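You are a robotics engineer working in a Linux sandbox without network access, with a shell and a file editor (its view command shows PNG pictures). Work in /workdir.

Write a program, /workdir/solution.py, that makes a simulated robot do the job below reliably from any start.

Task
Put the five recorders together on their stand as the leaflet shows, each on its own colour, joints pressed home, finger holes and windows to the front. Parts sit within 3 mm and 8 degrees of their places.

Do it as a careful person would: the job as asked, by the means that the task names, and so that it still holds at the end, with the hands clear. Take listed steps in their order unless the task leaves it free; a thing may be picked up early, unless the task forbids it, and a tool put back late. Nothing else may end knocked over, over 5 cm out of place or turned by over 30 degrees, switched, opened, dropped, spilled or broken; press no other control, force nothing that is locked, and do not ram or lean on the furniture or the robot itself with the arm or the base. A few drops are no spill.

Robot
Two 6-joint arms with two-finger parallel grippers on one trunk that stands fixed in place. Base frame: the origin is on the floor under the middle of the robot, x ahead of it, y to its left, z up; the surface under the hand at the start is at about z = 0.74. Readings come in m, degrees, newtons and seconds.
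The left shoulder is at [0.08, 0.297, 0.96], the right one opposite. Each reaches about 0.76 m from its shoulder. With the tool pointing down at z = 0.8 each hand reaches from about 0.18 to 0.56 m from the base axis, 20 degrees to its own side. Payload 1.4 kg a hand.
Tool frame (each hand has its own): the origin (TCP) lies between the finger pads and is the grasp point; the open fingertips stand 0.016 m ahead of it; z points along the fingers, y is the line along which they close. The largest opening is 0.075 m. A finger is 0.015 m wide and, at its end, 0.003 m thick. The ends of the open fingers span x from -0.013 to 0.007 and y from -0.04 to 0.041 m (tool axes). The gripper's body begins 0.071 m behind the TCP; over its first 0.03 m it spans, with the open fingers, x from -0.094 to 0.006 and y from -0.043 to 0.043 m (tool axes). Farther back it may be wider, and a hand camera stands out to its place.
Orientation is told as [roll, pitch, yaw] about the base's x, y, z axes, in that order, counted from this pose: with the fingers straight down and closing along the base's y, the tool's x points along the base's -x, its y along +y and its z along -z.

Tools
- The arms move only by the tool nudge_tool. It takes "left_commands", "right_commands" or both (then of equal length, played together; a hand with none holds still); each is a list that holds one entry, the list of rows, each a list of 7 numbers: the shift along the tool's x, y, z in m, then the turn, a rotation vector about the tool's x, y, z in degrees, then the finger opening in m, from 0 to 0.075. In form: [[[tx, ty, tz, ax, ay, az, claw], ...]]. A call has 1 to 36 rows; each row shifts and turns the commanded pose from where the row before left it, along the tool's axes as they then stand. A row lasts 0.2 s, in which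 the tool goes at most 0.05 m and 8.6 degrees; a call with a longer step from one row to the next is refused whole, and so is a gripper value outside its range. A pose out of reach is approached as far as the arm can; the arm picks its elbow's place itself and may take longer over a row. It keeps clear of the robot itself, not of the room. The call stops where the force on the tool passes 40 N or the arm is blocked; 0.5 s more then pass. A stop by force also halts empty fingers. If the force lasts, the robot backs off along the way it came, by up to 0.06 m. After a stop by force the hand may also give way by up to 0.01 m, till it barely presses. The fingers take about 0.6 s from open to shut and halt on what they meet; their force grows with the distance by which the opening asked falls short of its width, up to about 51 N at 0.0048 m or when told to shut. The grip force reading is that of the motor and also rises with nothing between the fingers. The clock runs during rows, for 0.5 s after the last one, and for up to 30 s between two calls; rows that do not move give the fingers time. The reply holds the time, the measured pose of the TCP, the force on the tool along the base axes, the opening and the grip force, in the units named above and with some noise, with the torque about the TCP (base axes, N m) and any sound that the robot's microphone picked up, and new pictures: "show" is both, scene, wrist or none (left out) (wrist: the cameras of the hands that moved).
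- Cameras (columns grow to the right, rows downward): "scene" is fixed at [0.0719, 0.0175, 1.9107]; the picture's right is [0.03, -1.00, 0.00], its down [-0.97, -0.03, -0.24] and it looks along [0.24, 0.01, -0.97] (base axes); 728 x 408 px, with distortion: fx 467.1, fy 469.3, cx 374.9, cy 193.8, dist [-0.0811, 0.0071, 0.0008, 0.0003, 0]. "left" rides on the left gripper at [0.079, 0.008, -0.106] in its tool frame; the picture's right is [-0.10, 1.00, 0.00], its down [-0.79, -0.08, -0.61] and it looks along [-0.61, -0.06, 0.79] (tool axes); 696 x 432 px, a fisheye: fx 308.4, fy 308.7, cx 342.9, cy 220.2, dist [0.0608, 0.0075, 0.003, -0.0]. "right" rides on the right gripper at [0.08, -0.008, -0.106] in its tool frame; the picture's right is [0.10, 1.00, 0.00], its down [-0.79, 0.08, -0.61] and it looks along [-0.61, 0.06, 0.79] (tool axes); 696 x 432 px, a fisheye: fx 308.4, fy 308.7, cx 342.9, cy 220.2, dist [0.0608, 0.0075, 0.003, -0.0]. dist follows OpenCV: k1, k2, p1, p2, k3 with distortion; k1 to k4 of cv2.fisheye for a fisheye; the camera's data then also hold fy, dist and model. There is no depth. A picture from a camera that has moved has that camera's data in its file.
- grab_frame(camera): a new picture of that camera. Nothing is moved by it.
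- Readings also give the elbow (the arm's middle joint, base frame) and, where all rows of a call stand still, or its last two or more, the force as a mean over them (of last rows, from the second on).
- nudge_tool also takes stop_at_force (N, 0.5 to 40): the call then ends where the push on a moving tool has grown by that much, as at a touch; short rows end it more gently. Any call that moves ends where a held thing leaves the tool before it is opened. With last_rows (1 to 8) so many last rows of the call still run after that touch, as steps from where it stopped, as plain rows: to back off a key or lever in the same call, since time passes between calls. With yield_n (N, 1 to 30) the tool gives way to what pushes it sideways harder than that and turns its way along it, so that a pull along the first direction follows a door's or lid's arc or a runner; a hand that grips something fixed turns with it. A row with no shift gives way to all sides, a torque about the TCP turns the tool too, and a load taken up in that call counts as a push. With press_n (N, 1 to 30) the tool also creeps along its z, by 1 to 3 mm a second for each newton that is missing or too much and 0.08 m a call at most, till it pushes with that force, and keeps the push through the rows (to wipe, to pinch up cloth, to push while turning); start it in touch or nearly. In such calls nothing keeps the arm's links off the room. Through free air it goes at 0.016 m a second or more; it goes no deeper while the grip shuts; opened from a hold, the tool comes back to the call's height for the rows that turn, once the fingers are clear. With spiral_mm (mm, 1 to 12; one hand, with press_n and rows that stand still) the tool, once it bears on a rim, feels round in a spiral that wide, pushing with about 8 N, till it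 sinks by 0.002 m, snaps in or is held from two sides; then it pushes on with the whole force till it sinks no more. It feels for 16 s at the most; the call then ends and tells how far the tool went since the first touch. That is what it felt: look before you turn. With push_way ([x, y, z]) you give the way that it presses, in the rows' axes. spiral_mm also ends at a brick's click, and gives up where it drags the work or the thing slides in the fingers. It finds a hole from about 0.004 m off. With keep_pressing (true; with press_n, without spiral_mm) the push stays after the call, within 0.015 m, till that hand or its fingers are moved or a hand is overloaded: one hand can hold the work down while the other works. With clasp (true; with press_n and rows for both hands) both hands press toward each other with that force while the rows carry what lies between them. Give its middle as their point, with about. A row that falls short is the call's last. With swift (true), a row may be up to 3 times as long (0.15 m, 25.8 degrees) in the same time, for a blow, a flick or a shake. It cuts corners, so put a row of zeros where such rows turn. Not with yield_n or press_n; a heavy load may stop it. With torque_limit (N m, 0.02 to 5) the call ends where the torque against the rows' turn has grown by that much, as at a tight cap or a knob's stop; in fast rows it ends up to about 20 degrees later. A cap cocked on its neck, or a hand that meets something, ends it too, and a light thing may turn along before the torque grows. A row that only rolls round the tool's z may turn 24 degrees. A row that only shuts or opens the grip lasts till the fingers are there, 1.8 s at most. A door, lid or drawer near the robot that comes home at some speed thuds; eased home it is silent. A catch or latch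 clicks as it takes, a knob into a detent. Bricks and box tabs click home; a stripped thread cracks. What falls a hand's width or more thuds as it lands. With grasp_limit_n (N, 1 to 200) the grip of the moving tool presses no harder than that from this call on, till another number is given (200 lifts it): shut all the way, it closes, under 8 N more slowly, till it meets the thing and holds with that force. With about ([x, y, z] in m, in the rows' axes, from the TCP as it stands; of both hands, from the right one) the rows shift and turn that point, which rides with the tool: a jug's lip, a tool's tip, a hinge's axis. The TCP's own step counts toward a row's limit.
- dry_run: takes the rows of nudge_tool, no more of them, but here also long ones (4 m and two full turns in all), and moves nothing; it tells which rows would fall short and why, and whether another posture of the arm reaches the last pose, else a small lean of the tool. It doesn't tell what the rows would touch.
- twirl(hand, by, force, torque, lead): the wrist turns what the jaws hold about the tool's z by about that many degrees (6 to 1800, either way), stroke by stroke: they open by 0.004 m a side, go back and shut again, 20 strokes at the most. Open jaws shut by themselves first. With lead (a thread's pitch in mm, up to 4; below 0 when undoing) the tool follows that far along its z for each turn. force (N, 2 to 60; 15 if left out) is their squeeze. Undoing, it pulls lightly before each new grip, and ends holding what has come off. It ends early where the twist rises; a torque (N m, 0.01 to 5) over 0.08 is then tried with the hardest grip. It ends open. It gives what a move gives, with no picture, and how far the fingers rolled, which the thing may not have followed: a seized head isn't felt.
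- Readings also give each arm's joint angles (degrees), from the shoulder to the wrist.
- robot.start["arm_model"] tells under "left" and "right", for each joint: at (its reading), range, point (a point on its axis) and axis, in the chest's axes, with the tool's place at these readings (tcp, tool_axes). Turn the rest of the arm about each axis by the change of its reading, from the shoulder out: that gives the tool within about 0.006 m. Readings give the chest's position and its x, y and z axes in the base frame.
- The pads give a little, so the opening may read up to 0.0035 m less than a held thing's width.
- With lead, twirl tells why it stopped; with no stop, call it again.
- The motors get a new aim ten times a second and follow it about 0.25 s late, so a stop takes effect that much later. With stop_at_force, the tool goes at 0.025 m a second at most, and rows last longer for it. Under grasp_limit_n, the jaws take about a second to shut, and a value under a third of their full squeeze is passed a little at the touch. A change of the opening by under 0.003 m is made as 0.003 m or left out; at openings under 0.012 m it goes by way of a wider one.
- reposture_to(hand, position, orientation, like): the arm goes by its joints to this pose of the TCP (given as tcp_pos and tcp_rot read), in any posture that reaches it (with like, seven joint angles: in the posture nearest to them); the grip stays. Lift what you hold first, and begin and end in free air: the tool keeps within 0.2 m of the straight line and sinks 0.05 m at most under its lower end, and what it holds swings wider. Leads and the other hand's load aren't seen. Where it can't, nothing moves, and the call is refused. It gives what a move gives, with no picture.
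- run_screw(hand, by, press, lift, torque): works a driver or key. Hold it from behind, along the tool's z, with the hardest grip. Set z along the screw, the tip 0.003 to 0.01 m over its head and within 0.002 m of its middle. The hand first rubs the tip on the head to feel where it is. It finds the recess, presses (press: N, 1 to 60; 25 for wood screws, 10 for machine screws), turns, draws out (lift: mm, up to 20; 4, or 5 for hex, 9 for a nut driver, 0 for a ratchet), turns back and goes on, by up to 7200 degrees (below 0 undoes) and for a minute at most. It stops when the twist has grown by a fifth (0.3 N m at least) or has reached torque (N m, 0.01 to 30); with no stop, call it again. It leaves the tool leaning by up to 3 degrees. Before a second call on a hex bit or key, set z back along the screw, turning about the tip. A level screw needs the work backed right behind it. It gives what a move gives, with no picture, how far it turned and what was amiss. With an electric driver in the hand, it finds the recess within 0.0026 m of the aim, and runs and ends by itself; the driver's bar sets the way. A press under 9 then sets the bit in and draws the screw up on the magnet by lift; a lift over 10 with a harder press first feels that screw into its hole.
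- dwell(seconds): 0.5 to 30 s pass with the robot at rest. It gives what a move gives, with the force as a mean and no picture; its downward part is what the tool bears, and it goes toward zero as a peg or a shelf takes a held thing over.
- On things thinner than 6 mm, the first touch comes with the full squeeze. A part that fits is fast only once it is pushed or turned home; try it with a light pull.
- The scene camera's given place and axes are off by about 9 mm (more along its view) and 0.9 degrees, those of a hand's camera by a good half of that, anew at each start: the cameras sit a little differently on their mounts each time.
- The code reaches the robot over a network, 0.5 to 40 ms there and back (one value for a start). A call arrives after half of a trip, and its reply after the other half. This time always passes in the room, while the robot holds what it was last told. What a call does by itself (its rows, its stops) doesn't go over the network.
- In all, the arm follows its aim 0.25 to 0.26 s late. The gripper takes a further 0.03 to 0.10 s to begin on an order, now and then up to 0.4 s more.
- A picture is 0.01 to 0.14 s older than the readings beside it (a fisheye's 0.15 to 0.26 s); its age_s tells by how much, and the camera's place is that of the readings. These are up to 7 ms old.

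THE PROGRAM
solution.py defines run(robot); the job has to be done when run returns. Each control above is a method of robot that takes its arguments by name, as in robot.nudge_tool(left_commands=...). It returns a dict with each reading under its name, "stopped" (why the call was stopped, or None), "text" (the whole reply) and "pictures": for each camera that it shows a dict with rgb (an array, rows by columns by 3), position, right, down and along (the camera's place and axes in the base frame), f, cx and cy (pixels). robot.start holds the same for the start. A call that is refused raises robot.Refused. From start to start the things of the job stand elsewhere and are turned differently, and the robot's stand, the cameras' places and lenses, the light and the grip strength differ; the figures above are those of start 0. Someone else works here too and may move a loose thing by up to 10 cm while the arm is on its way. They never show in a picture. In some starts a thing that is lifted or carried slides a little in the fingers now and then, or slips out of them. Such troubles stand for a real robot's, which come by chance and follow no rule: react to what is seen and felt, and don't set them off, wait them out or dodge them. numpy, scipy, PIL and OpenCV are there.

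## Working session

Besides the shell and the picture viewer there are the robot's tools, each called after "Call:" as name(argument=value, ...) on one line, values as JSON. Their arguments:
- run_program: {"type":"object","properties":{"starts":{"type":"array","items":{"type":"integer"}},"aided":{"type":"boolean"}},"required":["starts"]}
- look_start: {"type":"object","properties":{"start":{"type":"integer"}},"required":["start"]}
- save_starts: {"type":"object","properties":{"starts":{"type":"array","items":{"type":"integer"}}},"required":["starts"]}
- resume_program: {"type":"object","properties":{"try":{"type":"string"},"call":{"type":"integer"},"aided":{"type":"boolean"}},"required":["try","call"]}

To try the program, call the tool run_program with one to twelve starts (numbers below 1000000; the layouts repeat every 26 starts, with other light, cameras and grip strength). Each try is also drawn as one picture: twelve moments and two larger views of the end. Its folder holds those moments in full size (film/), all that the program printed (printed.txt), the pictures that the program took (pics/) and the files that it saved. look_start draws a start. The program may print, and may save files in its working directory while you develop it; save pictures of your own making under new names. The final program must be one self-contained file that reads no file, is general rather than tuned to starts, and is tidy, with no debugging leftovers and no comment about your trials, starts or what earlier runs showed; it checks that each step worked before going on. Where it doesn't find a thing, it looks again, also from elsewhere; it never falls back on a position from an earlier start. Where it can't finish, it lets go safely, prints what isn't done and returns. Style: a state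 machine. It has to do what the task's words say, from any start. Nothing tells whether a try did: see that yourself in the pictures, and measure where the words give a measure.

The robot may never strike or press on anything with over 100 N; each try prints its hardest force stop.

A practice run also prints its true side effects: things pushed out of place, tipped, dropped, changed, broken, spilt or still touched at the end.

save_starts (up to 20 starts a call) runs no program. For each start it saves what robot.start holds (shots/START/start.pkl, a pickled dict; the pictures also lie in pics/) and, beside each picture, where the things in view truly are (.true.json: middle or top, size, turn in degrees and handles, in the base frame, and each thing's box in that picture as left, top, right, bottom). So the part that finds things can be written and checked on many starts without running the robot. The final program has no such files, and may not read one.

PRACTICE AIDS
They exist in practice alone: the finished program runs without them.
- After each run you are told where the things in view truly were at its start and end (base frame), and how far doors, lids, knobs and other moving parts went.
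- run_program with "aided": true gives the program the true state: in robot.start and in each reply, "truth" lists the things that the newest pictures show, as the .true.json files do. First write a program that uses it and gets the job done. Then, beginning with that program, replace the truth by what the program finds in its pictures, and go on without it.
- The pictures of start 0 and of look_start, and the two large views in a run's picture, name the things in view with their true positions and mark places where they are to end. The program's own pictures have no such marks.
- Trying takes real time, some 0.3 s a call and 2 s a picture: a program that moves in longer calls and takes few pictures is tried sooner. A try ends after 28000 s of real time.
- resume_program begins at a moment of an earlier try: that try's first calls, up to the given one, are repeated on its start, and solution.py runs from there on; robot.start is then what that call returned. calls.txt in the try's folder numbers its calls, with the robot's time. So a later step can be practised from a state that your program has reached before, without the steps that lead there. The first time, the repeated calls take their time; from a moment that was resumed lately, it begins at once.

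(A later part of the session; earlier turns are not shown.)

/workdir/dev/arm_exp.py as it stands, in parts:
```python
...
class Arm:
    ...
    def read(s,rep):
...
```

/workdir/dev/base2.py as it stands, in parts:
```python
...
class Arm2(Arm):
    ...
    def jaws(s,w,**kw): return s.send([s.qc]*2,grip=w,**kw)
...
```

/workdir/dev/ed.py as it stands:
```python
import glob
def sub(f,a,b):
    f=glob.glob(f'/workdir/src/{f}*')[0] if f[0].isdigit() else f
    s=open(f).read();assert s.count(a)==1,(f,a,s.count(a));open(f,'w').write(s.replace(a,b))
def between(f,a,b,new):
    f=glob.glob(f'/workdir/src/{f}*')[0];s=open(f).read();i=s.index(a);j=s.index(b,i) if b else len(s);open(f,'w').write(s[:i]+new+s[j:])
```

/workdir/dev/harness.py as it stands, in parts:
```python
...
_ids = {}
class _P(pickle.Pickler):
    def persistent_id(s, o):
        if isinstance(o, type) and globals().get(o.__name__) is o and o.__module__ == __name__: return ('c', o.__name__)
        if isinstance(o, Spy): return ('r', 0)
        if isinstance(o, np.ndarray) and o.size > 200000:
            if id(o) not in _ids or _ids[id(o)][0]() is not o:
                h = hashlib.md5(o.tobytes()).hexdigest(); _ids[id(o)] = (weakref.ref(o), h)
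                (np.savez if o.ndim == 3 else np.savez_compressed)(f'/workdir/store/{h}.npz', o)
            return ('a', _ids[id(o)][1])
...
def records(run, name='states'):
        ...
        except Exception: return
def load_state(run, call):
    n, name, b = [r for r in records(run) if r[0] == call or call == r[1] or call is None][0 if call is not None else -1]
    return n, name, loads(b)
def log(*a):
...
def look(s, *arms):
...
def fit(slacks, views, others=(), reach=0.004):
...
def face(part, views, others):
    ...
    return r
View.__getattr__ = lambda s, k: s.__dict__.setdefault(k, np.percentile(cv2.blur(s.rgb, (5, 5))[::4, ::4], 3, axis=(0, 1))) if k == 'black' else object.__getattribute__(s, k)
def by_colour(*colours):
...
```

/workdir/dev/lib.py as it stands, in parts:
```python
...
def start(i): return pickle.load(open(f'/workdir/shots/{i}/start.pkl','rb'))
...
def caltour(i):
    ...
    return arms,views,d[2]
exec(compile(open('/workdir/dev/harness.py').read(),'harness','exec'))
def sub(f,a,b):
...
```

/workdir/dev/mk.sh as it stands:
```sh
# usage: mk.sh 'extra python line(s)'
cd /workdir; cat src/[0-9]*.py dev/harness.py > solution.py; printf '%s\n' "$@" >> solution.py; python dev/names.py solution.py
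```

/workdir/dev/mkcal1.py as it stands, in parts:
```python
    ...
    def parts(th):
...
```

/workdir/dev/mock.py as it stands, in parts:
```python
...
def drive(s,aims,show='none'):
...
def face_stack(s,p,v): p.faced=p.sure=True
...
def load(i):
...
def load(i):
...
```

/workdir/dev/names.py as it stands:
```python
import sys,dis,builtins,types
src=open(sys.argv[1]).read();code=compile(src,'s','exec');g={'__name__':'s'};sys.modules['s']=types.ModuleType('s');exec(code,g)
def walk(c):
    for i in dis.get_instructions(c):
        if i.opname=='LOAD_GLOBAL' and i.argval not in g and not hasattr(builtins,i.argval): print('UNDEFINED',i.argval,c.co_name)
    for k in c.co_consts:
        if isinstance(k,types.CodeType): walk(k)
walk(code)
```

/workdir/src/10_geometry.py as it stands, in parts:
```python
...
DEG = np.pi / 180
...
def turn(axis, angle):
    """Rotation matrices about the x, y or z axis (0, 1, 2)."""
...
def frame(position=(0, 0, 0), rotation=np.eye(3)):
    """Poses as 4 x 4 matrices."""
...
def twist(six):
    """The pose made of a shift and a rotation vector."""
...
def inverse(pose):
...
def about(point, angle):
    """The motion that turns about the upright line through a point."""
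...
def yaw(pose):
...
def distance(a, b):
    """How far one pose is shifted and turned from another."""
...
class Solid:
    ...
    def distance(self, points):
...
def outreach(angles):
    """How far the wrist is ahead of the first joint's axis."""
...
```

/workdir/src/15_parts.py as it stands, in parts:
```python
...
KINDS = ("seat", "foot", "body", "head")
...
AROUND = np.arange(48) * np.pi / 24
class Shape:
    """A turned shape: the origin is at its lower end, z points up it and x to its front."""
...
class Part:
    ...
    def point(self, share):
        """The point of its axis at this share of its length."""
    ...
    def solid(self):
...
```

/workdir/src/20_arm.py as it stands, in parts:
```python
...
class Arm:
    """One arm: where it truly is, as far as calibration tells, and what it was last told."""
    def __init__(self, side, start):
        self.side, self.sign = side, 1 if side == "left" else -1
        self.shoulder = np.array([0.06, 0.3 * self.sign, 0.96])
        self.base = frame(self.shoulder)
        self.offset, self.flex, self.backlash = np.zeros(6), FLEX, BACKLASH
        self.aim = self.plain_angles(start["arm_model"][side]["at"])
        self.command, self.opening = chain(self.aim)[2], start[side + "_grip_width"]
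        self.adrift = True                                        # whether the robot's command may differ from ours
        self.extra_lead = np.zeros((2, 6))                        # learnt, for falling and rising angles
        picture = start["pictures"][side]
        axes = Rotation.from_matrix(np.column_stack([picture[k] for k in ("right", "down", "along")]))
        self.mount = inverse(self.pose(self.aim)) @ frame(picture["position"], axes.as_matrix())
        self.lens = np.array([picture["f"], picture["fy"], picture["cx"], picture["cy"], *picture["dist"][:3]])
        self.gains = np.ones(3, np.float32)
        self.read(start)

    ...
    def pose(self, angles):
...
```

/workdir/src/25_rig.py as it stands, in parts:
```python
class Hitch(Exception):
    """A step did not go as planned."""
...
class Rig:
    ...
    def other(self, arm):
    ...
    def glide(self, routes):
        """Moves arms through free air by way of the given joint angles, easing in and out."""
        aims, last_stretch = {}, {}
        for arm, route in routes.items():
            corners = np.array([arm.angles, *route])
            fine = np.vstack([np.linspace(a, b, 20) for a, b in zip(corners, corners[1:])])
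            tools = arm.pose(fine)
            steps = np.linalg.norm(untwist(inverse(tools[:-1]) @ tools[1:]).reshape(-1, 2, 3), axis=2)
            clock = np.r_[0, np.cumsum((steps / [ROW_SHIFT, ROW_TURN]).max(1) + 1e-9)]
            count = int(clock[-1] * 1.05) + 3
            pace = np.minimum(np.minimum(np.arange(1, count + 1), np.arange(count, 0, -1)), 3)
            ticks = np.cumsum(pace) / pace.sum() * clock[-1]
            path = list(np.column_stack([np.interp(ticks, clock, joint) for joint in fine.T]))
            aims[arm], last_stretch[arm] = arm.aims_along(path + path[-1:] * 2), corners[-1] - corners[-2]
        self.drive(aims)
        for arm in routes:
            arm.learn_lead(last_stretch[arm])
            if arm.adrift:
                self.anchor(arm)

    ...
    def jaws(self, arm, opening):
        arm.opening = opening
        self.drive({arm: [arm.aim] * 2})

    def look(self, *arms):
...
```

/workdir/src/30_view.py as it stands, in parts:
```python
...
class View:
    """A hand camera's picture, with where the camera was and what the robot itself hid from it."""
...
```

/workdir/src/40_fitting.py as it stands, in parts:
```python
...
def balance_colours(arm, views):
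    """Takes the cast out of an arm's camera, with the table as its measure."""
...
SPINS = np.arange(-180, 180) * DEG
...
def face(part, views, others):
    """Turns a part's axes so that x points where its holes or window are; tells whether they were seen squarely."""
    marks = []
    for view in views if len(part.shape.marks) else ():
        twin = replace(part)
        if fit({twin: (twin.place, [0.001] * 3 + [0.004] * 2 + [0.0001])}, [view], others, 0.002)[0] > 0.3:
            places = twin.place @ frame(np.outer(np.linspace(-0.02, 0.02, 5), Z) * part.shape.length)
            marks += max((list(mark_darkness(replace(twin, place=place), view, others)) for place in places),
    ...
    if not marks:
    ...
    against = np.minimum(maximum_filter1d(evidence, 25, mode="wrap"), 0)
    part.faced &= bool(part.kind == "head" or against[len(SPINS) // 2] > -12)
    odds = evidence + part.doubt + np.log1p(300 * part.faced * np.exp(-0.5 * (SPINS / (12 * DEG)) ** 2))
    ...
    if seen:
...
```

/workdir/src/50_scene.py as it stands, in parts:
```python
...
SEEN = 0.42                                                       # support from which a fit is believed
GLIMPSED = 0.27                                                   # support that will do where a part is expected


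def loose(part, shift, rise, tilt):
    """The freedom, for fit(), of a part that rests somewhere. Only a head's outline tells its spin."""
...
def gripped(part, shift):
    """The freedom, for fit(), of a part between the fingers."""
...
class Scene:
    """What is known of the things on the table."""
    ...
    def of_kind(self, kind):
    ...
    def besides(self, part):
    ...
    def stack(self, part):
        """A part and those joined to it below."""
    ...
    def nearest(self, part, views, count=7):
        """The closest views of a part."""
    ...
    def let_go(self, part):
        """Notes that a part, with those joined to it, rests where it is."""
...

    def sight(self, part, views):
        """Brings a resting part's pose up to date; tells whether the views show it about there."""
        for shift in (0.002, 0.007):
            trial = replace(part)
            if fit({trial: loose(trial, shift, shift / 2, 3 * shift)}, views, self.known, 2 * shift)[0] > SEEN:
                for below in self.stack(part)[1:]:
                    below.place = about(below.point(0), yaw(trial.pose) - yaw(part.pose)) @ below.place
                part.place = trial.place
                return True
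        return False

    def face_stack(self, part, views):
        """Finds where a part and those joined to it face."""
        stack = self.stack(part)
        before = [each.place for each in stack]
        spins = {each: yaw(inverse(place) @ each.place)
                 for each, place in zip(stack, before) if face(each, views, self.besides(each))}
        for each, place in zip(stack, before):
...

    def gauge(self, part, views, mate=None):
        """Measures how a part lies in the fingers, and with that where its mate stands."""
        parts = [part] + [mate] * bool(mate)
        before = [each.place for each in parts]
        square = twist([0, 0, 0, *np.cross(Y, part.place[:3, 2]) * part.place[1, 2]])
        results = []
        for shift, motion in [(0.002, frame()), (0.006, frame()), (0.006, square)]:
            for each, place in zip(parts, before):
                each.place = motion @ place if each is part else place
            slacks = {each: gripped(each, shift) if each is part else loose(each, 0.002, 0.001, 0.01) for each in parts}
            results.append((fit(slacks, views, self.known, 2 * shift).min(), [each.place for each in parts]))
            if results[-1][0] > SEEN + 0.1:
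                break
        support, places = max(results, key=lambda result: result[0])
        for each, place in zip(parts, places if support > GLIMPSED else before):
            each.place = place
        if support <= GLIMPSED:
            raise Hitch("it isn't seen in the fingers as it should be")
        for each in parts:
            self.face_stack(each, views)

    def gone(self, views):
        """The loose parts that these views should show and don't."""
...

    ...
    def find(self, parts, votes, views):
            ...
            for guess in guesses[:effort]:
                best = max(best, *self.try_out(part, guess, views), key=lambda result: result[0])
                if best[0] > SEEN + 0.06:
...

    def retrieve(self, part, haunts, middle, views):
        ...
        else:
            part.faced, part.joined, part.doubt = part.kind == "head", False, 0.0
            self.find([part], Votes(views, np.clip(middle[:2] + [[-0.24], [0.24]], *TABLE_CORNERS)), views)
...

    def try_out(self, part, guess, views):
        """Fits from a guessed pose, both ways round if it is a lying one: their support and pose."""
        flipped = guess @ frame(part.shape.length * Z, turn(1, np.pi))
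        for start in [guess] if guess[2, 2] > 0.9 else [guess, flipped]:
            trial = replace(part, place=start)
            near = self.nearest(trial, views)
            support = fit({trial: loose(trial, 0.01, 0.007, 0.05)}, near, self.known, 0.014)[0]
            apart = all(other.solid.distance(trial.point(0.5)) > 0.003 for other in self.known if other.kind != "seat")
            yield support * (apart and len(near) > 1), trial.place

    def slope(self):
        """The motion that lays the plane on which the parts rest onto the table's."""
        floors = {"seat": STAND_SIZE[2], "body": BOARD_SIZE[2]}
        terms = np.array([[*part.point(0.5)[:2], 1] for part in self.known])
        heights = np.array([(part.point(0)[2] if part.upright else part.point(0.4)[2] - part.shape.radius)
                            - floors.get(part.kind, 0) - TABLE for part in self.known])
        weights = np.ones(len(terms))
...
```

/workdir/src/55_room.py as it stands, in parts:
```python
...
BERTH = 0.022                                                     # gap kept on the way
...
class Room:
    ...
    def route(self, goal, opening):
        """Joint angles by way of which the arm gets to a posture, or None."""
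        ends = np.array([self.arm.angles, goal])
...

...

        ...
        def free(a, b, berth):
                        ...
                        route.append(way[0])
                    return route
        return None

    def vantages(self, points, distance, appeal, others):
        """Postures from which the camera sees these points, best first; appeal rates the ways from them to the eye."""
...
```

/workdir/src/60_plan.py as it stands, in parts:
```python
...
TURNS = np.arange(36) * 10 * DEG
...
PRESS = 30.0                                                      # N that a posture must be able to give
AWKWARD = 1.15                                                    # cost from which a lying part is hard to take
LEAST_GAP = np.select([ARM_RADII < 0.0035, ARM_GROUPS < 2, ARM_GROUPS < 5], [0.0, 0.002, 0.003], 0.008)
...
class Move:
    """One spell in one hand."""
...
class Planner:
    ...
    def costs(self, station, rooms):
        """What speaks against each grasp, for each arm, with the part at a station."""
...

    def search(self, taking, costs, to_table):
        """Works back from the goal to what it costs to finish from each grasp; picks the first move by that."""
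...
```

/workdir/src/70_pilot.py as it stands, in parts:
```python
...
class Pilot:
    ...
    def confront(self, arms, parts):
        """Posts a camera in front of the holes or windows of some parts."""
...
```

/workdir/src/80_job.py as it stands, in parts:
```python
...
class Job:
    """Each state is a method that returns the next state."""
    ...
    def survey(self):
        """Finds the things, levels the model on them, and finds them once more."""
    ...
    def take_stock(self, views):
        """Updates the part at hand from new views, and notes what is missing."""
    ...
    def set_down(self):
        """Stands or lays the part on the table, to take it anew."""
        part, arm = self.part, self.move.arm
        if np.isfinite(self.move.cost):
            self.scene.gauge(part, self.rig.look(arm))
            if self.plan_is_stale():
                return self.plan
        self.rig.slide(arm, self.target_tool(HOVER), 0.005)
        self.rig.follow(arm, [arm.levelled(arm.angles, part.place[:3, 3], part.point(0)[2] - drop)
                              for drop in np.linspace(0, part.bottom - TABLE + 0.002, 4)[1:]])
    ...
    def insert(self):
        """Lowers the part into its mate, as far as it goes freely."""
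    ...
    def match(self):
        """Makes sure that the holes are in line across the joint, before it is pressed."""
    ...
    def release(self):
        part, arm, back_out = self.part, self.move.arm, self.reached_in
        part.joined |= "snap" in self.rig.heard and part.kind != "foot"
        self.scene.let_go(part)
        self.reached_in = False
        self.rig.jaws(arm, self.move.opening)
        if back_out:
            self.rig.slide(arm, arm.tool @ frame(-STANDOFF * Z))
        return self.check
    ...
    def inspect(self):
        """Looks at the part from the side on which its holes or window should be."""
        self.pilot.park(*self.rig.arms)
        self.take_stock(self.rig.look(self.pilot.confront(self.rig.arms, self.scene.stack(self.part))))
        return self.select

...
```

```bash
cd /workdir; cat > dev/l1.sh <<'EOF'
# one-line compact log: l1.sh RUN from to [exclude-regex]
awk -v a=$2 -v b=$3 '$1>=a && $1<=b' /workdir/runs/$1/log.txt | grep -v -E "SELECT|FORESEE| PLAN|trim|push|${4:-xxxx}" | sed -E 's/(\]) \[(body|foot|seat) \[[^]]*\] [^]]*\]$/\1/; s/\[(head|body|foot) \[ *[-0-9]+ +[-0-9]+ +[-0-9]+\] /[/g; s/([A-Z]) (red|cream|brown|blue|green) (head|body|foot)/\1/; s/\[ +/[/g; s/\. / /g; s/ +\]/]/g' | tr -s ' ' | awk '{n=$1; if(n==p) $1=""; p=n; printf "%s;",$0}'; echo
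EOF
sh dev/l1.sh 029_start4 643 700 'face (body|foot)'; echo;  sh dev/l1.sh 029_start16 1121 1215 'face (body|foot)|gauge'
```

```text
643 sight head 0.10 d[0.9 1 -0] r0.8; sight head 0.10 d[6.9 0.6 -0.1] r3.9; gone green head 0.10 d[1 1 -0.] r0.8; LOCATE [y41 t90];653 sight head 0.05 d[0.4 -0.4 0.1] r0.1; sight head 0.05 d[0.1 -1.5 0.3] r1.8; sight head 0.00 d[0 0 0.] r0.0; sight head 0.00 d[0 0 0.] r0.0; face head kept +0 ->129.3 [y41 t90]; plan L-50/0.58t c3.6 1.7s; APPROACH [y41 t90];655 sight head 0.48 d[-0.8 -1.4 -0.2] r0.6; face head kept +0 ->129.3 [y41 t90]; GRASP [y41 t90];658 width 21.6; LIFT [y40 t90];660 gauge head 0.35 d[-0.4 -1.2 -0.3] r0.3; gauge head 0.39 d[-0.8 -1.9 -0.3] r0.8; gauge head 0.38 d[-0.8 -1.9 -0.3] r0.9; face head kept +0 ->128.9 [y40 t90]; TRANSPORT [y40 t90];662 SET_DOWN [y-132 t1];663 gauge head 0.38 d[0 -0.4 0.5] r0.6; gauge head 0.26 d[0.4 -0.2 -2.3] r3.6; gauge head 0.25 d[0.1 0.1 -3.7] r2.2; face head kept -0 ->-31.2 [y-132 t1];665 RELEASE [y-132 t1];667 CHECK [y-132 t0];668 sight head 0.45 d[-0.7 0.7 -0.5] r0.3; face head kept -0 ->-31.5 [y-132 t0]; INSPECT [y-132 t0];671 sight head 0.45 d[0.6 2.1 -2.9] r0.5; face head kept -0 ->-31.4 [y-132 t0]; plan R45/0.38! c1.0 0.5s; APPROACH [y-132 t0];675 sight head 0.56 d[-0.9 -2.1 0.1] r0.4; face head kept -0 ->-31.5 [y-132 t0]; GRASP [y-132 t0];678 width 24.0; LIFT [y-132 t1];680 gauge head 0.45 d[-0.4 -0.9 -0.3] r0.9; gauge head 0.46 d[-0.4 -1 -0.4] r1.3; gauge head 0.46 d[-0.4 -1.1 -0.4] r1.4; face head kept +0 ->-31.5 [y-132 t1]; TRANSPORT [y-132 t1];682 ALIGN [y-103 t0];684 gauge head 0.49 d[-0 1.1 -0.3] r0.6 body 0.58 d[-0 -0.6 0] r0.1; gauge head 0.49 d[-0.1 1.1 -0.4] r0.7 body 0.59 d[-0.1 -0.5 0] r0.1; gauge head 0.49 d[0.4 1 -0.4] r0.6 body 0.59 d[-0.1 -0.5 0] r0.1; face head kept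 +0 ->-1.6 [y-103 t0];692 gauge head 0.53 d[-0 0.2 -0] r0.1 body 0.57 d[-0.1 -0.2 0.1] r0.1; face head kept +0 ->-1.2 [y-102 t1]; INSERT [y-102 t1];694 gauge head 0.54 d[0 -0.2 0.2] r0.3 body 0.65 d[-0.3 -0.3 -0.1] r0.1; face head kept +0 ->-1.1 [y-102 t1]; PRESS [y-102 t1];700 reply [('heard', 'snap')];

1121 sight head 0.57 d[-2.2 1.1 1.2] r0.4; face head seen +2 ->2.1 [y0 t0]; plan L-60/0.74t c4.1 1.6s; APPROACH [y24 t89];1124 sight head 0.11 d[0 0.1 -0.1] r0.4; sight head 0.12 d[0.9 -0.9 0] r3.8; gone green head 0.11 d[0 0.1 -0.1] r0.4; LOCATE [y-88 t89];1134 sight head 0.08 d[0.1 0.7 -0] r0.7; sight head 0.08 d[0.7 1.9 -0.6] r0.5; sight head 0.00 d[0 0 0.] r0.0; sight head 0.00 d[0 0 0.] r0.0; face head kept +0 ->3.2 [y-88 t89]; plan L55/0.58t c3.1 1.5s; APPROACH [y-88 t89];1136 sight head 0.54 d[4.5 4.7 -2.6] r0.7; face head kept +0 ->3.5 [y-88 t89]; plan L55/0.56t c3.4 2.9s; APPROACH [y-88 t89];1138 sight head 0.56 d[-0.3 0.8 -0.8] r0.1; face head kept -0 ->3.5 [y-88 t89]; GRASP [y-88 t89];1141 width 25.1; LIFT [y-85 t89];1143 face head kept -0 ->4.4 [y-85 t89]; TRANSPORT [y-85 t89];1144 SET_DOWN [y160 t2];1145 face head kept +0 ->-58.8 [y160 t2];1147 RELEASE [y161 t1];1149 CHECK [y161 t0];1150 sight head 0.53 d[-1.6 0.1 -3.1] r0.2; face head kept +0 ->-58.6 [y161 t0]; INSPECT [y161 t0];1153 sight head 0.19 d[0.3 0.3 -0] r0.1; sight head 0.58 d[2.6 13 -1.7] r1.2; face head kept +0 ->-59.4 [y161 t0]; plan R50/0.38! c1.3 0.4s; APPROACH [y161 t0];1157 sight head 0.56 d[-4.8 -5.4 2.2] r0.4; face head kept +0 ->-59.4 [y161 t0]; plan R55/0.55! c1.2 0.4s; APPROACH [y161 t0];1159 sight head 0.58 d[-1.4 0.5 0.7] r0.3; face head kept +0 ->-59.6 [y161 t0]; GRASP [y161 t0];1163 PRINT grasp (green head): the hand doesn't get there; RECOVER [y161 t0]; RELEASE [y161 t0];1165 CHECK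 [y161 t0];1166 sight head 0.55 d[0.3 0.5 0.8] r0.3; face head kept +0 ->-59.9 [y161 t0]; INSPECT [y161 t0];1169 sight head 0.21 d[-0.8 -0.3 -0.5] r0.0; sight head 0.54 d[6.3 4 -4.2] r0.1; face head kept +0 ->-60.0 [y161 t0]; plan R50/0.38! c1.7 0.4s; APPROACH [y161 t0];1173 sight head 0.40 d[-0 -2.1 1.7] r0.1; sight head 0.58 d[-5.1 -4.5 4.6] r1.3; face head kept +0 ->-61.3 [y161 t0]; plan R45/0.27! c1.6 0.4s; APPROACH [y161 t0];1175 sight head 0.56 d[-0.5 -0.2 -0.7] r0.2; face head kept +0 ->-61.4 [y161 t0]; GRASP [y161 t0];1178 width 23.0; LIFT [y160 t0];1180 face head kept +0 ->-61.4 [y160 t1]; TRANSPORT [y160 t1];1182 ALIGN [y-139 t0];1184 face head kept +0 ->-0.7 [y-139 t0];1187 face head kept +0 ->0.1 [y-138 t0];1195 face head kept +0 ->0.1 [y-139 t1];1202 face head kept +0 ->-0.2 [y-139 t3]; INSERT [y-139 t3];1204 face head kept +0 ->-0.3 [y-139 t5]; PRESS [y-139 t5];1211 reply [('heard', 'snap')];1212 RELEASE [y-139 t2];1214 CHECK [y-139 t1];1215 sight head 0.50 d[-4.2 -1 2] r0.4; face head kept +0 ->-0.3 [y-139 t1]; INSPECT [y-139 t1];
```

```bash
cd /workdir; cat > dev/u1.py <<'EOF'
import re,glob,sys,numpy as np
ins=[];big=[];held=[]
for d in sorted(sum([glob.glob(f'/workdir/runs/{r}_start*') for r in sys.argv[1:]],[])):
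    st=None;tag=d.split('/')[-1].replace('_start',':')[1:]
    L=open(d+'/log.txt').read().split('\n')
    for i,l in enumerate(L):
        m=re.match(r'(\d+) ([A-Z_]+) (\w+) (foot|body|head)',l)
        if m: st,col,kind=m[2],m[3],m[4]
        m=re.match(r'(\d+) +face head (\w+) (\S+) ->(\S+) \[head \[ *(\S+) +(\S+) +(\S+)\] y(\S+) t(\d+)',l)
        if m and st=='INSPECT' and int(m[7])<850: ins.append((int(m[8]),m[2][0],round((float(m[4])-int(m[8])+180)%360-180)))
        if m and st in('LIFT','ALIGN','INSERT','SET_DOWN') and m[2]=='seen' and int(m[9])<10: held.append(round((float(m[4])-int(m[8])+180)%360-180))
        m=re.match(r'(\d+) +gauge (\w+) (\S+) d\[([^]]*)\] r(\S+)',l)
        if m and float(m[3])>.42 and not (L[i+1].startswith(m[1]+' ') and 'gauge' in L[i+1]):
            v=np.array(m[4].split(),float)
            if st!='LIFT' and (np.linalg.norm(v)>4.5 or float(m[5])>5) or np.linalg.norm(v)>9: big.append(f'{tag}@{m[1]} {st[:2]} {col[:2]}{kind[0]} {v.round().astype(int)} r{float(m[5]):.0f}')
print('table inspections (yaw,result,err)',*[f'{a}{b}{c}' for a,b,c in sorted(ins)]);print('held seen errs',np.unique(held,return_counts=True));print(*big,sep='; ')
EOF
python dev/u1.py 027 029
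```

```text
table inspections (yaw,result,err) -147s0 -141s0 -132k101 -81s-1 -75s0 -72s-2 -66s-1 -58s-1 -54s1 -52s0 -48s-1 -47s0 -42s-1 -41s-1 -39s-2 -39s-1 -38s-1 -37s0 -34s-2 -34s-2 -29s0 -27s-1 -27s0 -26s1 -20s2 -18s-2 -17s-2 -2k1 -2s1 -2s1 6s-2 34s-4 43s-1 161k139 161k140
held seen errs (array([-10,  -9,  -8,  -7,  -6,  -5,  -4,  -3,  -2,  -1,   0,   1,   2,
         3,   5,   6,   7,   8,  16,  23]), array([ 1,  5,  1,  2,  2,  6,  1,  6,  6,  8, 21, 16, 16,  7,  1,  2,  1,
        1,  1,  1]))
27:0@102 AL brf [-2  3  0] r5; 27:2@606 SE brh [ 0 -1  5] r1; 27:9@146 AL blf [5 2 0] r7; 29:10@78 SE grh [ 2  2 -4] r6; 29:16@307 SE grf [ 2 -1 -2] r5; 29:16@416 AL reb [-3 -2  6] r0; 29:19@443 SE reh [ 0 10 -1] r6; 29:23@251 AL crb [-4  1  2] r1; 29:23@379 SE reh [3 8 1] r10; 29:8@425 SE reh [6 7 1] r8
```

```bash
cd /workdir; sh dev/l1.sh 029_start10 520 600 'face|gauge' | sed 's/sight head//g' | cut -c1-1700; echo; sh dev/l1.sh 029_start19 497 514 'face|gauge'| sed 's/sight head//g'; echo; sh dev/l1.sh 029_start23 367 384 'face' | cut -c1-1500; grep "out of reach" runs/029_start23/log.txt | head -2 | cut -c1-500; for s in 4 8 10 14 16 19 20 23; do echo -n "$s: "; awk '/[A-Z]+ (red|cream|brown|blue|green)/{c=$3;k=$4} $2=="sight"&&$4>0.15{n[c]++;s[c]+=$4; if(!(c in m)||$4<m[c])m[c]=$4} END{for(c in n) printf "%s %.2f/%.2f ",c,s[c]/n[c],m[c]; print ""}' runs/029_start$s/log.txt; done
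```

```text
520  0.45 d[0.1 -1.2 1.5] r0.3; plan L35/0.55! c1.0 0.5s; APPROACH [y-39 t0];522  0.36 d[1.7 -1.2 -0.1] r0.2;  0.33 d[1.4 1.2 -1.6] r1.0; LOCATE [y-39 t0];532  0.43 d[2 -2.2 -1.8] r0.4; plan L35/0.55! c1.0 0.5s; APPROACH [y-39 t0];534  0.39 d[0.4 -0.9 -0.4] r0.2;  0.41 d[0.2 -1 -1.2] r1.1; LOCATE [y-39 t0];544  0.39 d[0.4 0.2 -0.1] r0.6;  0.42 d[-0.2 0.2 -0.1] r1.1;  0.00 d[0 0 0.] r0.0;  0.00 d[0 0 0.] r0.0;553  0.00 d[0 0 0.] r0.0;  0.00 d[0 0 0.] r0.0;  0.00 d[0 0 0.] r0.0;  0.00 d[0 0 0.] r0.0;562  0.41 d[-0.9 1 -0.5] r0.0;  0.42 d[-0.3 3 -2.9] r0.1;  0.00 d[0 0 0.] r0.0;  0.00 d[0 0 0.] r0.0;571  0.42 d[0.5 -0.6 0] r0.1;  0.42 d[0.8 -0.7 0.1] r0.3; plan L35/0.55! c1.0 0.4s; APPROACH [y-39 t0];573  0.36 d[-0.3 0.1 -0.6] r0.1;  0.39 d[-0.8 0.1 -1.4] r1.1; LOCATE [y-39 t0];583  0.46 d[-1.1 2 0.2] r0.3; plan L35/0.55! c1.0 0.4s; APPROACH [y-39 t0];585  0.38 d[0.5 -1.3 -0.8] r0.1;  0.33 d[-0 1 -1.4] r1.0; LOCATE [y-39 t0];595  0.46 d[-0.6 -0.7 0.5] r0.2; plan L35/0.55! c1.0 0.5s; APPROACH [y-39 t0];597  0.36 d[0.4 0.2 -0.5] r0.1;  0.42 d[1 -1.1 -2.6] r1.1; GRASP [y-39 t0];600 width 28.0; LIFT [y-39 t0];

499 RELEASE [y-27 t0];501 CHECK [y-27 t0];502  0.39 d[0.4 1.6 -0.5] r0.4;  0.42 d[0.8 1.8 -1.1] r2.3; LOCATE [y-27 t0];512  0.45 d[0.5 3.6 -0.8] r0.7; plan L35/0.55! c1.0 0.4s; APPROACH [y-27 t0];514  0.38 d[-1 1.3 -0.9] r0.4;  0.43 d[-2.7 4.9 -0.1] r3.7; GRASP [y-27 t0];

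367 sight body 0.53 d[0.7 -0.8 0.3] r0.2; plan L-45/0.58t c3.6 1.5s; APPROACH [y89 t89];370 sight head 0.49 d[0.1 0.1 -0.2] r0.6; GRASP [y89 t89];375 width 22.5; LIFT [y123 t89];377 gauge head 0.45 d[-0.3 0.6 -0.1] r0.2; gauge head 0.42 d[-0.9 0.9 -0.1] r1.0; gauge head 0.42 d[-0.9 0.7 -0.1] r0.9; TRANSPORT [y120 t89];378 SET_DOWN [y-20 t2];379 gauge head 0.42 d[-0.1 -0.5 0] r0.7; gauge head 0.45 d[3.2 8.1 0.6] r9.0; gauge head 0.47 d[3 8.2 0.8] r9.7;381 RELEASE [y-19 t11];382 reply [('left hand out of reach, approached as far as the arm can', "row 1 (row 1: the arm can't take that pose from this posture; short by 0.0 m and 3.0 degrees)")];384 PRINT release (red head): left hand out of reach, approached as far as the arm can: row 1 (row 1: the arm can't take that pose from this posture; short by 0.0 m and 3.0 degrees); RECOVER [y-20 t1]; plan L30/0.72! c0.9 0.4s; APPROACH [y-20 t1]; route None 3.2s; PRINT approach (red head): there is no free way there; RECOVER [y-20 t1]; plan L30/0.55! c1.0 0.4s; APPROACH [y-20 t1]; route None 2.7s; PRINT approach (red head): there is no free way there; RECOVER [y-20 t1]; plan L30/0.72! c1.0 0.5s; APPROACH [y-20 t1]; route None 3.4s; PRINT approach (red head): there is no free way there; RECOVER [y-20 t1]; plan L30/0.27! c1.3 0.5s; APPROACH [y-20 t1]; route None 2.8s; PRINT approach (red head): there is no free way there; RECOVER [y-20 t1]; plan L30/0.27! c1.5 0.4s; APPROACH [y-20 t1]; route None 2.8s; PRINT approach (red head): there is no 
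382   reply [('left hand out of reach, approached as far as the arm can', "row 1 (row 1: the arm can't take that pose from this posture; short by 0.0 m and 3.0 degrees)")]
384 PRINT release (red head): left hand out of reach, approached as far as the arm can: row 1 (row 1: the arm can't take that pose from this posture; short by 0.0 m and 3.0 degrees)
4: brown 0.56/0.45 red 0.56/0.48 cream 0.50/0.24 green 0.52/0.45 blue 0.62/0.53 
8: brown 0.57/0.46 red 0.52/0.22 cream 0.46/0.19 green 0.57/0.50 blue 0.59/0.51 
10: brown 0.56/0.51 red 0.53/0.42 cream 0.44/0.33 blue 0.59/0.50 green 0.53/0.42 
14: brown 0.55/0.44 red 0.56/0.45 cream 0.51/0.45 green 0.56/0.49 blue 0.60/0.51 
16: brown 0.58/0.25 red 0.52/0.20 cream 0.49/0.23 green 0.52/0.19 blue 0.57/0.53 
19: brown 0.56/0.47 red 0.54/0.18 cream 0.48/0.38 green 0.58/0.53 blue 0.61/0.52 
20: brown 0.60/0.49 red 0.59/0.51 cream 0.56/0.47 green 0.56/0.49 blue 0.59/0.52 
23: brown 0.56/0.52 red 0.59/0.49 cream 0.51/0.41 green 0.55/0.53 blue 0.56/0.44 
```

```bash
cd /workdir/dev; cat > /tmp/c.py <<'EOF'
import sys; sys.path.insert(0,'/workdir/dev')
from lib import *
a=Arm('left',start(23));print(start(23)['arm_model']['left']['range'] if 'range' in start(23)['arm_model']['left'] else start(23)['arm_model']['left'].keys())
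for n,name,rep,T,k in records('029_start23','calls'):
    if 378<=n<=384: a.read(rep);print(n,name,a.reading/DEG,rep['left_tcp_pos'],outreach(a.reading).round(3),rep['left_grip_width'])
EOF
python /tmp/c.py; cd ..; sh dev/l1.sh 029_start16 251 303 'face' | cut -c1-1800
```

```text
[[-148.0, 173.0], [-88.0, 118.0], [0.0, 0.0], [2.0, 175.0], [-88.0, 88.0], [2.0, 178.0], [-118.0, 118.0]]
378 nudge_tool [-14.   19.3 153.5   0.3 -42.7  97.7] [0.312, 0.3863, 0.8093] 0.206 0.0222
379 nudge_tool [-14.   19.3 153.5   0.3 -42.7  97.7] [0.3119, 0.3864, 0.8093] 0.206 0.0222
380 nudge_tool [ -9.3  15.7 152.6   3.9 -33.4 102.6] [0.3125, 0.3878, 0.8002] 0.21 0.0222
381 nudge_tool [ -9.3  17.4 152.3   3.7 -33.9 102.6] [0.3104, 0.3891, 0.7958] 0.21 0.0222
382 nudge_tool [ -9.4  17.3 152.3   3.7 -34.  102.5] [0.3105, 0.3887, 0.7965] 0.21 0.0444
383 reposture_to [ -9.4  17.3 152.3   3.7 -34.  102.5] [0.3105, 0.3887, 0.7965] 0.21 0.0444
384 reposture_to [ -9.4  17.3 152.3   3.7 -34.  102.5] [0.3105, 0.3887, 0.7965] 0.21 0.0444
251 sight foot 0.61 d[-1.5 4.6 0.7] r0.2; plan R35/0.85s c1.0 0.1s; APPROACH [y130 t0];253 sight foot 0.57 d[-0.5 -1.5 -0.5] r0.0; GRASP [y130 t0];258 width 22.0; LIFT [y129 t0];260 gauge foot 0.21 d[2 -1.1 1] r1.4; gauge foot 0.48 d[4.8 -3.2 5] r0.1; gauge foot 0.48 d[4.4 -2.6 5.2] r1.0; TRANSPORT [y129 t0];261 ALIGN [y31 t1] ;263 gauge foot 0.26 d[2.3 -5.1 -3.3] r0.7 seat 0.35 d[1.8 0.6 -0.2] r0.5; gauge foot 0.30 d[1.8 -4 -2.8] r2.2 seat 0.51 d[3.5 -2 -3.1] r0.1; gauge foot 0.32 d[2.5 -3.8 -2.8] r1.6 seat 0.52 d[3.5 -2 -3.1] r0.1;267 gauge foot 0.28 d[1 0.4 -1.3] r2.3 seat 0.43 d[0.7 -0.4 -0.5] r0.2; gauge foot 0.27 d[1.2 0.3 -1.6] r3.2 seat 0.43 d[0.6 -0.6 -0.6] r0.2; gauge foot 0.27 d[0.7 0.1 -1.6] r2.8 seat 0.43 d[0.6 -0.6 -0.6] r0.2; plan R38/0.94s c1.4 0.1s;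 TRANSPORT [y30 t2];269 ALIGN [y36 t2] ; route 3 2.3s;272 gauge foot 0.42 d[-2.7 -0.9 1.3] r2.7 seat 0.48 d[-1.6 -1.1 0.7] r0.4; gauge foot 0.44 d[-2.9 -0.9 1.4] r2.6 seat 0.49 d[-1.8 -1.1 0.8] r0.4; gauge foot 0.43 d[-1.8 -0.4 1.4] r2.0 seat 0.49 d[-1.7 -1.2 0.7] r0.4;284 gauge foot 0.46 d[-0.3 0.7 0.1] r0.6 seat 0.46 d[0.1 -0.2 0.3] r0.1; gauge foot 0.44 d[-0.4 0.8 -0.1] r0.5 seat 0.45 d[0.2 -0.3 0.2] r0.1; gauge foot 0.44 d[-0.7 0.7 -0.2] r0.6 seat 0.46 d[0.2 -0.2 0.2] r0.1;291 gauge foot 0.40 d[-0.2 -0.5 -0.4] r1.2 seat 0.42 d[0 0.4 -0] r0.0; gauge foot 0.40 d[0.2 -0.3 -1.1] r3.3 seat 0.42 d[0.5 -0.1 -0.3] r0.1; gauge foot 0.40 d[0.3 -0.3 -1.1] r3.5 seat 0.42 d[0.5 -0.1 -0.3] r0.1;298 gauge foot 0.40 d[-0.1 -0.3 -0] r0.7 seat 0.46 d[-0.1 -0 -0.3] r0.1; gauge foot 0.39 d[0.4 0.2 -0.6] r2.9 seat 0.45 d[0.5 -0.6 -0.7] r0.1; gauge foot 0.40 d[0.2 0.2 -0.5] r2.9 seat 0.45 d[0.5 -0.5 -0.6] r0.1; INSERT [y35 t4];299 route None 2.8s; PRINT insert (green foot): the left arm has no free way back; RECOVER [y35 t3];3
```

View /workdir/runs/029_start16/film.png

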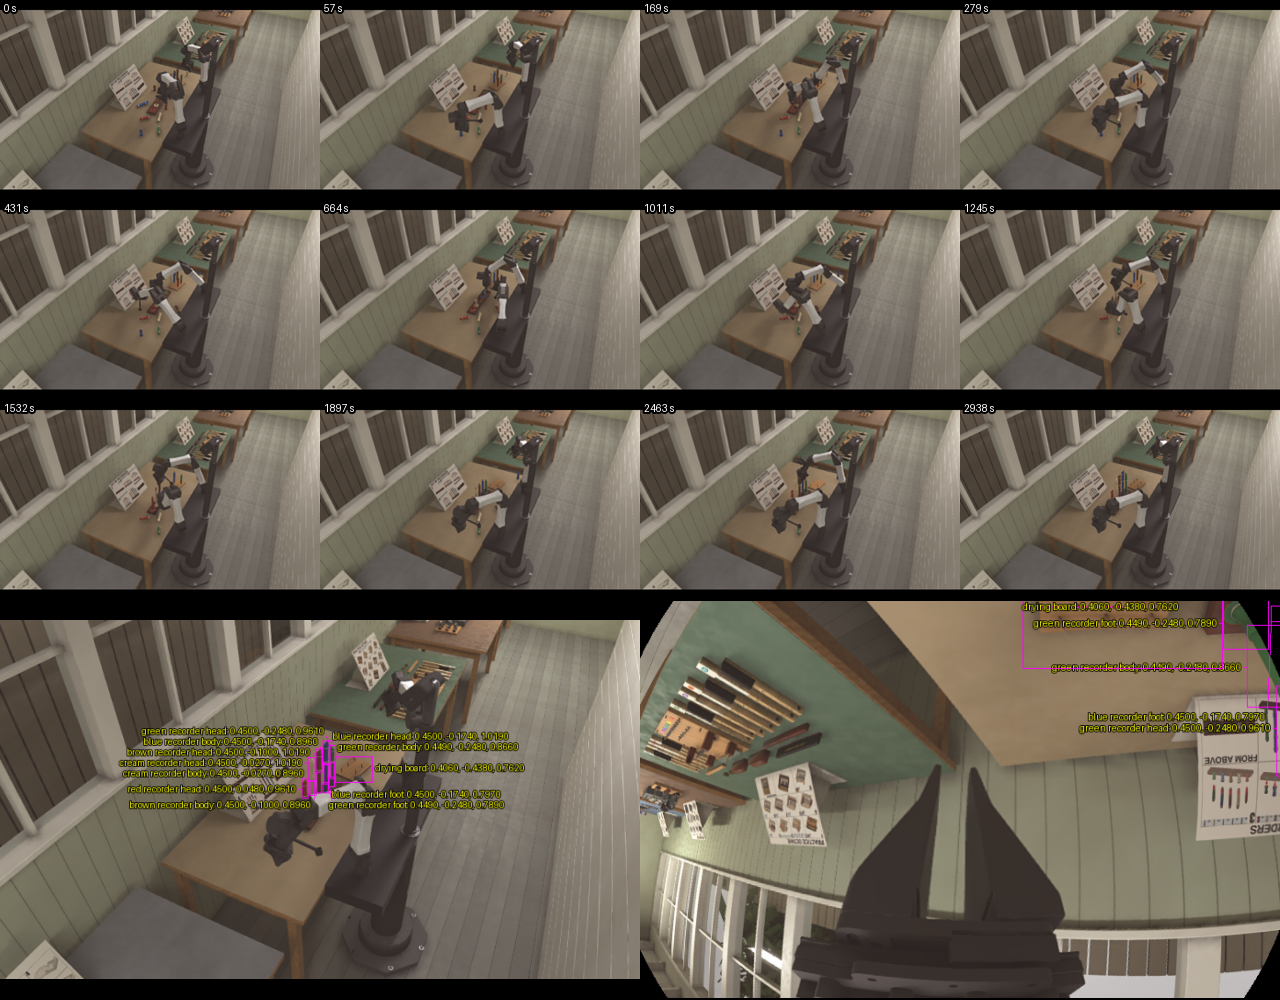

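```bash
cd /workdir; cat > /tmp/e2.py <<'EOF'
import sys; sys.path.insert(0,'/workdir/dev')
from ed import *
H='/workdir/dev/harness.py'
s=open(H).read()
i=s.index("class _P(");j=s.index("def load_state")
s=s[:i]+'''import zlib
_SH = {}
def shape_of(k):
    if k not in _SH: _SH[k] = Shape(*k)
    return _SH[k]
class _P(pickle.Pickler):
    def persistent_id(s, o):
        if isinstance(o, type) and globals().get(o.__name__) is o and o.__module__ == __name__: return ('c', o.__name__)
        if isinstance(o, Spy): return ('r', 0)
        if isinstance(o, Shape): return ('s', min(((k, m) for k in KINDS for m in (False, True)), key=lambda k: abs(shape_of(k).length - o.length) + abs(shape_of(k).radius - o.radius)))
        if isinstance(o, np.ndarray) and o.size > 200000 and o.ndim == 3:
            if id(o) not in _ids or _ids[id(o)][0]() is not o:
                h = os.path.basename(STORE) + '/' + hashlib.md5(o.tobytes()).hexdigest()[:12]; _ids[id(o)] = (weakref.ref(o), h); os.makedirs(STORE, exist_ok=True)
                cv2.imwrite(f'/workdir/store/{h}.jpg', o[..., ::-1], [cv2.IMWRITE_JPEG_QUALITY, 98, cv2.IMWRITE_JPEG_SAMPLING_FACTOR, cv2.IMWRITE_JPEG_SAMPLING_FACTOR_444])
            return ('j', _ids[id(o)][1])
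STORE = '/workdir/store/' + time.strftime('%d%H')
View.__getstate__ = lambda s: {k: v for k, v in s.__dict__.items() if k != 'free'}
Scene.__getstate__ = lambda s: dict(s.__dict__, table_spots=s.table_spots.round(4).astype(np.float32))
def _lazy(s, k):
    if k != 'free': raise AttributeError(k)
    tools = s.tools; s.place(s.pose); s.tools = tools; return s.free
View.__getattr__ = _lazy
class _U(pickle.Unpickler):
    def persistent_load(s, p):
        return globals()[p[1]] if p[0] == 'c' else None if p[0] == 'r' else shape_of(p[1]) if p[0] == 's' else cv2.imread(f'/workdir/store/{p[1]}.jpg')[..., ::-1].copy()
def dumps(o):
    b = io.BytesIO(); _P(b).dump(o); return zlib.compress(b.getvalue(), 1)
def loads(b): return _U(io.BytesIO(zlib.decompress(b) if b[0] == 0x78 else b)).load()
def records(run, name='states'):
    f = open(f'/workdir/runs/{run}/{name}.pkl', 'rb')
    while True:
        try: yield pickle.load(f)
        except Exception: return
'''+s[j:]
s='\n'.join(l for l in s.split('\n') if not l.startswith("View.__getattr__ = lambda"))
open(H,'w').write(s)

# facing of heads
sub('40','''    part.faced &= bool(part.kind == "head" or against[len(SPINS) // 2] > -12)''','''    part.faced &= bool(against[len(SPINS) // 2] > -12)''')
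sub('50','''        spins = {each: yaw(inverse(place) @ each.place)
                 for each, place in zip(stack, before) if face(each, views, self.besides(each))}''','''        spins = {each: yaw(inverse(place) @ each.place) for each, place in zip(stack, before)
                 if not (each.kind == "head" and each.holder) and face(each, views, self.besides(each))}''')
sub('50','''        """Finds where a part and those joined to it face."""''','''        """Finds where a part and those joined to it face; a window can't be told from the fingers beside it."""''')
between('50','    def sight(self','    def face_stack(self','''    def sight(self, part, views):
        """Brings a resting part's pose up to date; tells whether the views show it about there."""
        enough, place = GLIMPSED + 0.03, None
        for shift in (0.002, 0.007):
            trial = replace(part)
            support = fit({trial: loose(trial, shift, shift / 2, 3 * shift)}, views, self.known, 2 * shift)[0]
            if support > enough:
                enough, place = support + CLEARLY, trial.place
            if support > SEEN:
                break
        if place is not None:
            for below in self.stack(part)[1:]:
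                below.place = about(below.point(0), yaw(place) - yaw(part.pose)) @ below.place
            part.place = place
        return place is not None

''')
between('50','    def gauge(self','    def gone(self','''    def gauge(self, part, views, mate=None):
        """Measures how a part lies in the fingers, and with that where its mate stands."""
        square = twist([0, 0, 0, *np.cross(Y, part.place[:3, 2]) * part.place[1, 2]])
        enough, best = GLIMPSED, None
        for shift, motion in [(0.002, frame()), (0.006, frame()), (0.006, square)]:
            trials = [replace(part, place=motion @ part.place)] + ([replace(mate)] if mate else [])
            slacks = {each: gripped(each, shift) if each.holder else loose(each, 0.002, 0.001, 0.01) for each in trials}
            support = fit(slacks, views, self.known, 2 * shift).min()
            if support > enough:
                enough, best = support + CLEARLY, trials
            if support > SEEN + CLEARLY:
                break
        if not best:
            raise Hitch("it isn't seen in the fingers as it should be")
        for each, trial in zip((part, mate), best):
            each.place = trial.place
            self.face_stack(each, views)

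''')
sub('50','''where a part is expected
''','''where a part is expected
CLEARLY = 0.07                                                    # more support that a freer fit must have
''')
between('50','    def try_out(self','    def slope(self','''    def try_out(self, part, guess, views):
        """Fits from a guessed pose, both ways round if it is a lying one: their support and pose."""
        flipped = guess @ frame(part.shape.length * Z, turn(1, np.pi))
        for start in [guess] if guess[2, 2] > 0.9 else [guess, flipped]:
            trial = replace(part, place=start)
            near = self.nearest(trial, views)
            support = fit({trial: loose(trial, 0.01, 0.007, 0.05)}, near, self.known, 0.014)[0]
            apart = all(other.solid.distance(trial.point(0.5)) > 0.003 for other in self.known if other.kind != "seat")
            if not (apart and len(near) > 1 and support > GLIMPSED):
                continue
            yield support, trial.place
            for spin in AROUND[6::6] if part.kind == "head" else ():
                rolled = replace(trial, place=trial.place @ frame(rotation=turn(2, spin)))
                yield fit({rolled: loose(rolled, 0.007, 0.004, 0.02)}, near, self.known, 0.006)[0] - 0.02, rolled.place

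''')
sub('50','''                best = max(best, *self.try_out(part, guess, views), key=lambda result: result[0])''','''                best = max([best, *self.try_out(part, guess, views)], key=lambda result: result[0])''')
sub('50','''            part.faced, part.joined, part.doubt = part.kind == "head", False, 0.0''','''            part.faced, part.sure, part.joined, part.doubt = part.kind == "head", False, False, 0.0''')
between('60','    def search(self',None,'''    def blindness(self, pose):
        """A cost for taking a head to its goal from a pose in which its window is hard to see, or may roll away."""
        if self.part.kind != "head" or self.part.joined:
            return 0.0
        return max(pose[0, 0], 0) if pose[2, 2] > 0.9 else BLIND

    def search(self, taking, costs, to_table):
        """Works back from the goal to what it costs to finish from each grasp; picks the first move by that."""
        part, last = self.part, costs[self.goal]
        stops = [(replace(station, pose=station.pose @ frame(rotation=turn(2, angle))), np.roll(cost, -step, -1))
                 for station, cost in costs.items() if np.isfinite(cost.min() + station.cost)
                 for step, angle in enumerate(TURNS if station.pose[2, 2] > 0.9 else [0.0])]
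        options = []
        for _ in range(3):
            onward = np.min([cost for _, cost in options], axis=0, initial=np.inf)
            options = [(stop, cost + stop.cost + 1 + (cost + np.minimum(onward, last + self.blindness(stop.pose))).min())
                       for stop, cost in stops]
        options.append((self.goal, last + BLIND * (part.kind == "head" and not (part.sure or part.joined))))
        options = [(stop, taking + cost + (np.inf if to_table and stop.mate else 0)) for stop, cost in options]
        target, cost = min(options, key=lambda option: option[1].min())
        side, row, step = np.unravel_index(cost.argmin(), cost.shape)
        return Move(part, self.arms[side], self.grasps[row, step], self.openings[row], self.source, target,
                    target is self.goal, cost.min())
''')
sub('60','''AWKWARD = 1.15 ''','''BLIND = 6.0                                                       # cost of joining a head whose window is not sure
AWKWARD = 1.15 ''')
sub('80','''        self.take_stock(self.rig.look(self.pilot.confront(self.rig.arms, self.scene.stack(self.part))))
        return self.select''','''        self.take_stock(self.rig.look(self.pilot.confront(self.rig.arms, self.scene.stack(part))))
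        if part.kind != "head" or part.sure or self.missing:
            return self.select
        self.effort[part] += 1
        return self.inspect if self.effort[part] % 4 else self.select''')
sub('80','''        """Looks at the part from the side on which its holes or window should be."""
''','''        """Looks at the part from the side on which its holes or window should be; at a head till that is seen."""
        part = self.part
''')
sub('80','''        part, arm, back_out = self.part, self.move.arm, self.reached_in
        part.joined |= "snap" in self.rig.heard and part.kind != "foot"
        self.scene.let_go(part)
        self.reached_in = False
        self.rig.jaws(arm, self.move.opening)
        if back_out:
''','''        part, arm = self.part, self.move.arm
        part.joined |= "snap" in self.rig.heard and part.kind != "foot"
        self.scene.let_go(part)
        self.rig.jaws(arm, self.move.opening)
        if self.reached_in:
            self.reached_in = False
''')
sub('25','''        arm.opening = opening
        self.drive({arm: [arm.aim] * 2})''','''        arm.opening = opening
        with suppress(Baulk):
            self.drive({arm: [arm.aim] * 2})''')
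# way back
sub('55','''                    return route
        return None
''','''                    return route
        way = [ends[0], *self.arm.trail, goal]
        return way[1:] if all(free(a, b, BERTH / 4) for a, b in zip(way, way[1:])) else None
''')
sub('55','''        """Joint angles by way of which the arm gets to a posture, or None."""''','''        """Joint angles by way of which the arm gets to a posture, if need be back along its trail; or None."""''')
sub('20','''        self.extra_lead = np''','''        self.trail = []                                           # the corners of its last route, backwards
        self.extra_lead = np''')
sub('25','''            fine = np.vstack(''','''            arm.trail = corners[-2::-1]
            fine = np.vstack(''')
EOF
python /tmp/e2.py; grep -h "out of reach\|would meet" runs/02[79]*/log.txt | grep reply | cut -c1-230; grep -l "out of reach" runs/02[79]*/log.txt; cd dev; python mock.py 4 114 | cut -c1-300
```

```text
620   reply [('right hand out of reach, approached as far as the arm can', "row 4 (row 4: the arm would meet the robot's body; short by 0.004 m and 0.0 degrees)")]
381   reply [('right hand out of reach, approached as far as the arm can', 'row 1 (row 1: the arm is stretched; short by 0.018 m and 3.0 degrees)')]
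382   reply [('left hand out of reach, approached as far as the arm can', "row 1 (row 1: the arm can't take that pose from this posture; short by 0.0 m and 3.0 degrees)")]
runs/027_start1/log.txt
runs/027_start2/log.txt
runs/027_start6/log.txt
runs/029_start23/log.txt[ WARN:0@0.340] global loadsave.cpp:275 findDecoder imread_('/workdir/store/36566f144fc9880697c5e940832e2487.jpg'): can't open/read file: check file path/integrity
Traceback (most recent call last):
  File "/workdir/dev/mock.py", line 47, in <module>
    OUT,MOVES,N=[],{},[0];job=load(i);t=time.time();job.run(job.select)
                              ~~~~^^^
  File "/workdir/dev/mock.py", line 30, in load
    if not seed and i not in STANDS: return _load(i)
                                            ~~~~~^^^
  File "/workdir/dev/mock.py", line 21, in load
    arms,sc=loads(open(f'jobs/{i}.pkl','rb').read());b=Bot();b.start=start(i);job=Job(b)
            ~~~~~^^^^^^^^^^^^^^^^^^^^^^^^^^^^^^^^^^^
  File "harness", line 35, in loads
  File "harness", line 32, in persistent_load
TypeError: 'NoneType' object is not subscriptable
```

```bash
cd /workdir; sed -i "s/None if p\[0\] == 'r' else shape_of/None if p[0] in 'ra' else shape_of/" dev/harness.py; cd dev; python mock.py 4 114 | cut -c1-300; cat > smoke0.py <<'EOF'
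from data import *
class Fake: pass
arms,views,P=caltour(0);f=Fake();f.start=start(0);job=Job(f);job.rig.robot=None;job.rig.arms=arms;job.views=views;job.points=P
for v in views: v.black=np.zeros(3)
for a in arms: balance_colours(a,views)
b=dumps(job);job=loads(b);t=time.time();job.survey();print(len(b),len(dumps(job)),time.time()-t,[str(p) for p in job.missing],[(str(p),p.faced,p.sure,p.pose[2,:2].round(2)) for p in job.scene.of_kind('head')])
p=job.part=job.scene.parts['blue','head'];v=job.scene.nearest(p,views,2);job.take_stock(v);print(job.missing)
p.holder=v[0].arm;p.place=inverse(v[0].tools[p.holder])@p.place;job.scene.gauge(p,v[:1]);print('ok')
EOF
python smoke0.py
```

```text
4 moves 22 calls 300 t25 blh:L125/0.25lL55/0.35tR45/0.55!
114 moves 22 calls 302 t26 blh:L90/0.38lL55/0.40tL45/0.55! grh:L-100/0.54lL55/0.58tL55/0.55!
26126 31447 30.346086978912354 [] [('red head', False, False, array([-1. , -0.2])), ('cream head', True, False, array([-0.,  1.])), ('brown head', True, False, array([0., 1.])), ('blue head', True, False, array([0.1, 1. ])), ('green head', True, False, array([-0.,  1.]))]
[]
ok
```

```bash
cd /workdir; sh dev/mk.sh "STOP=lambda job,s: s=='select'"
```

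```text
(no output)
```

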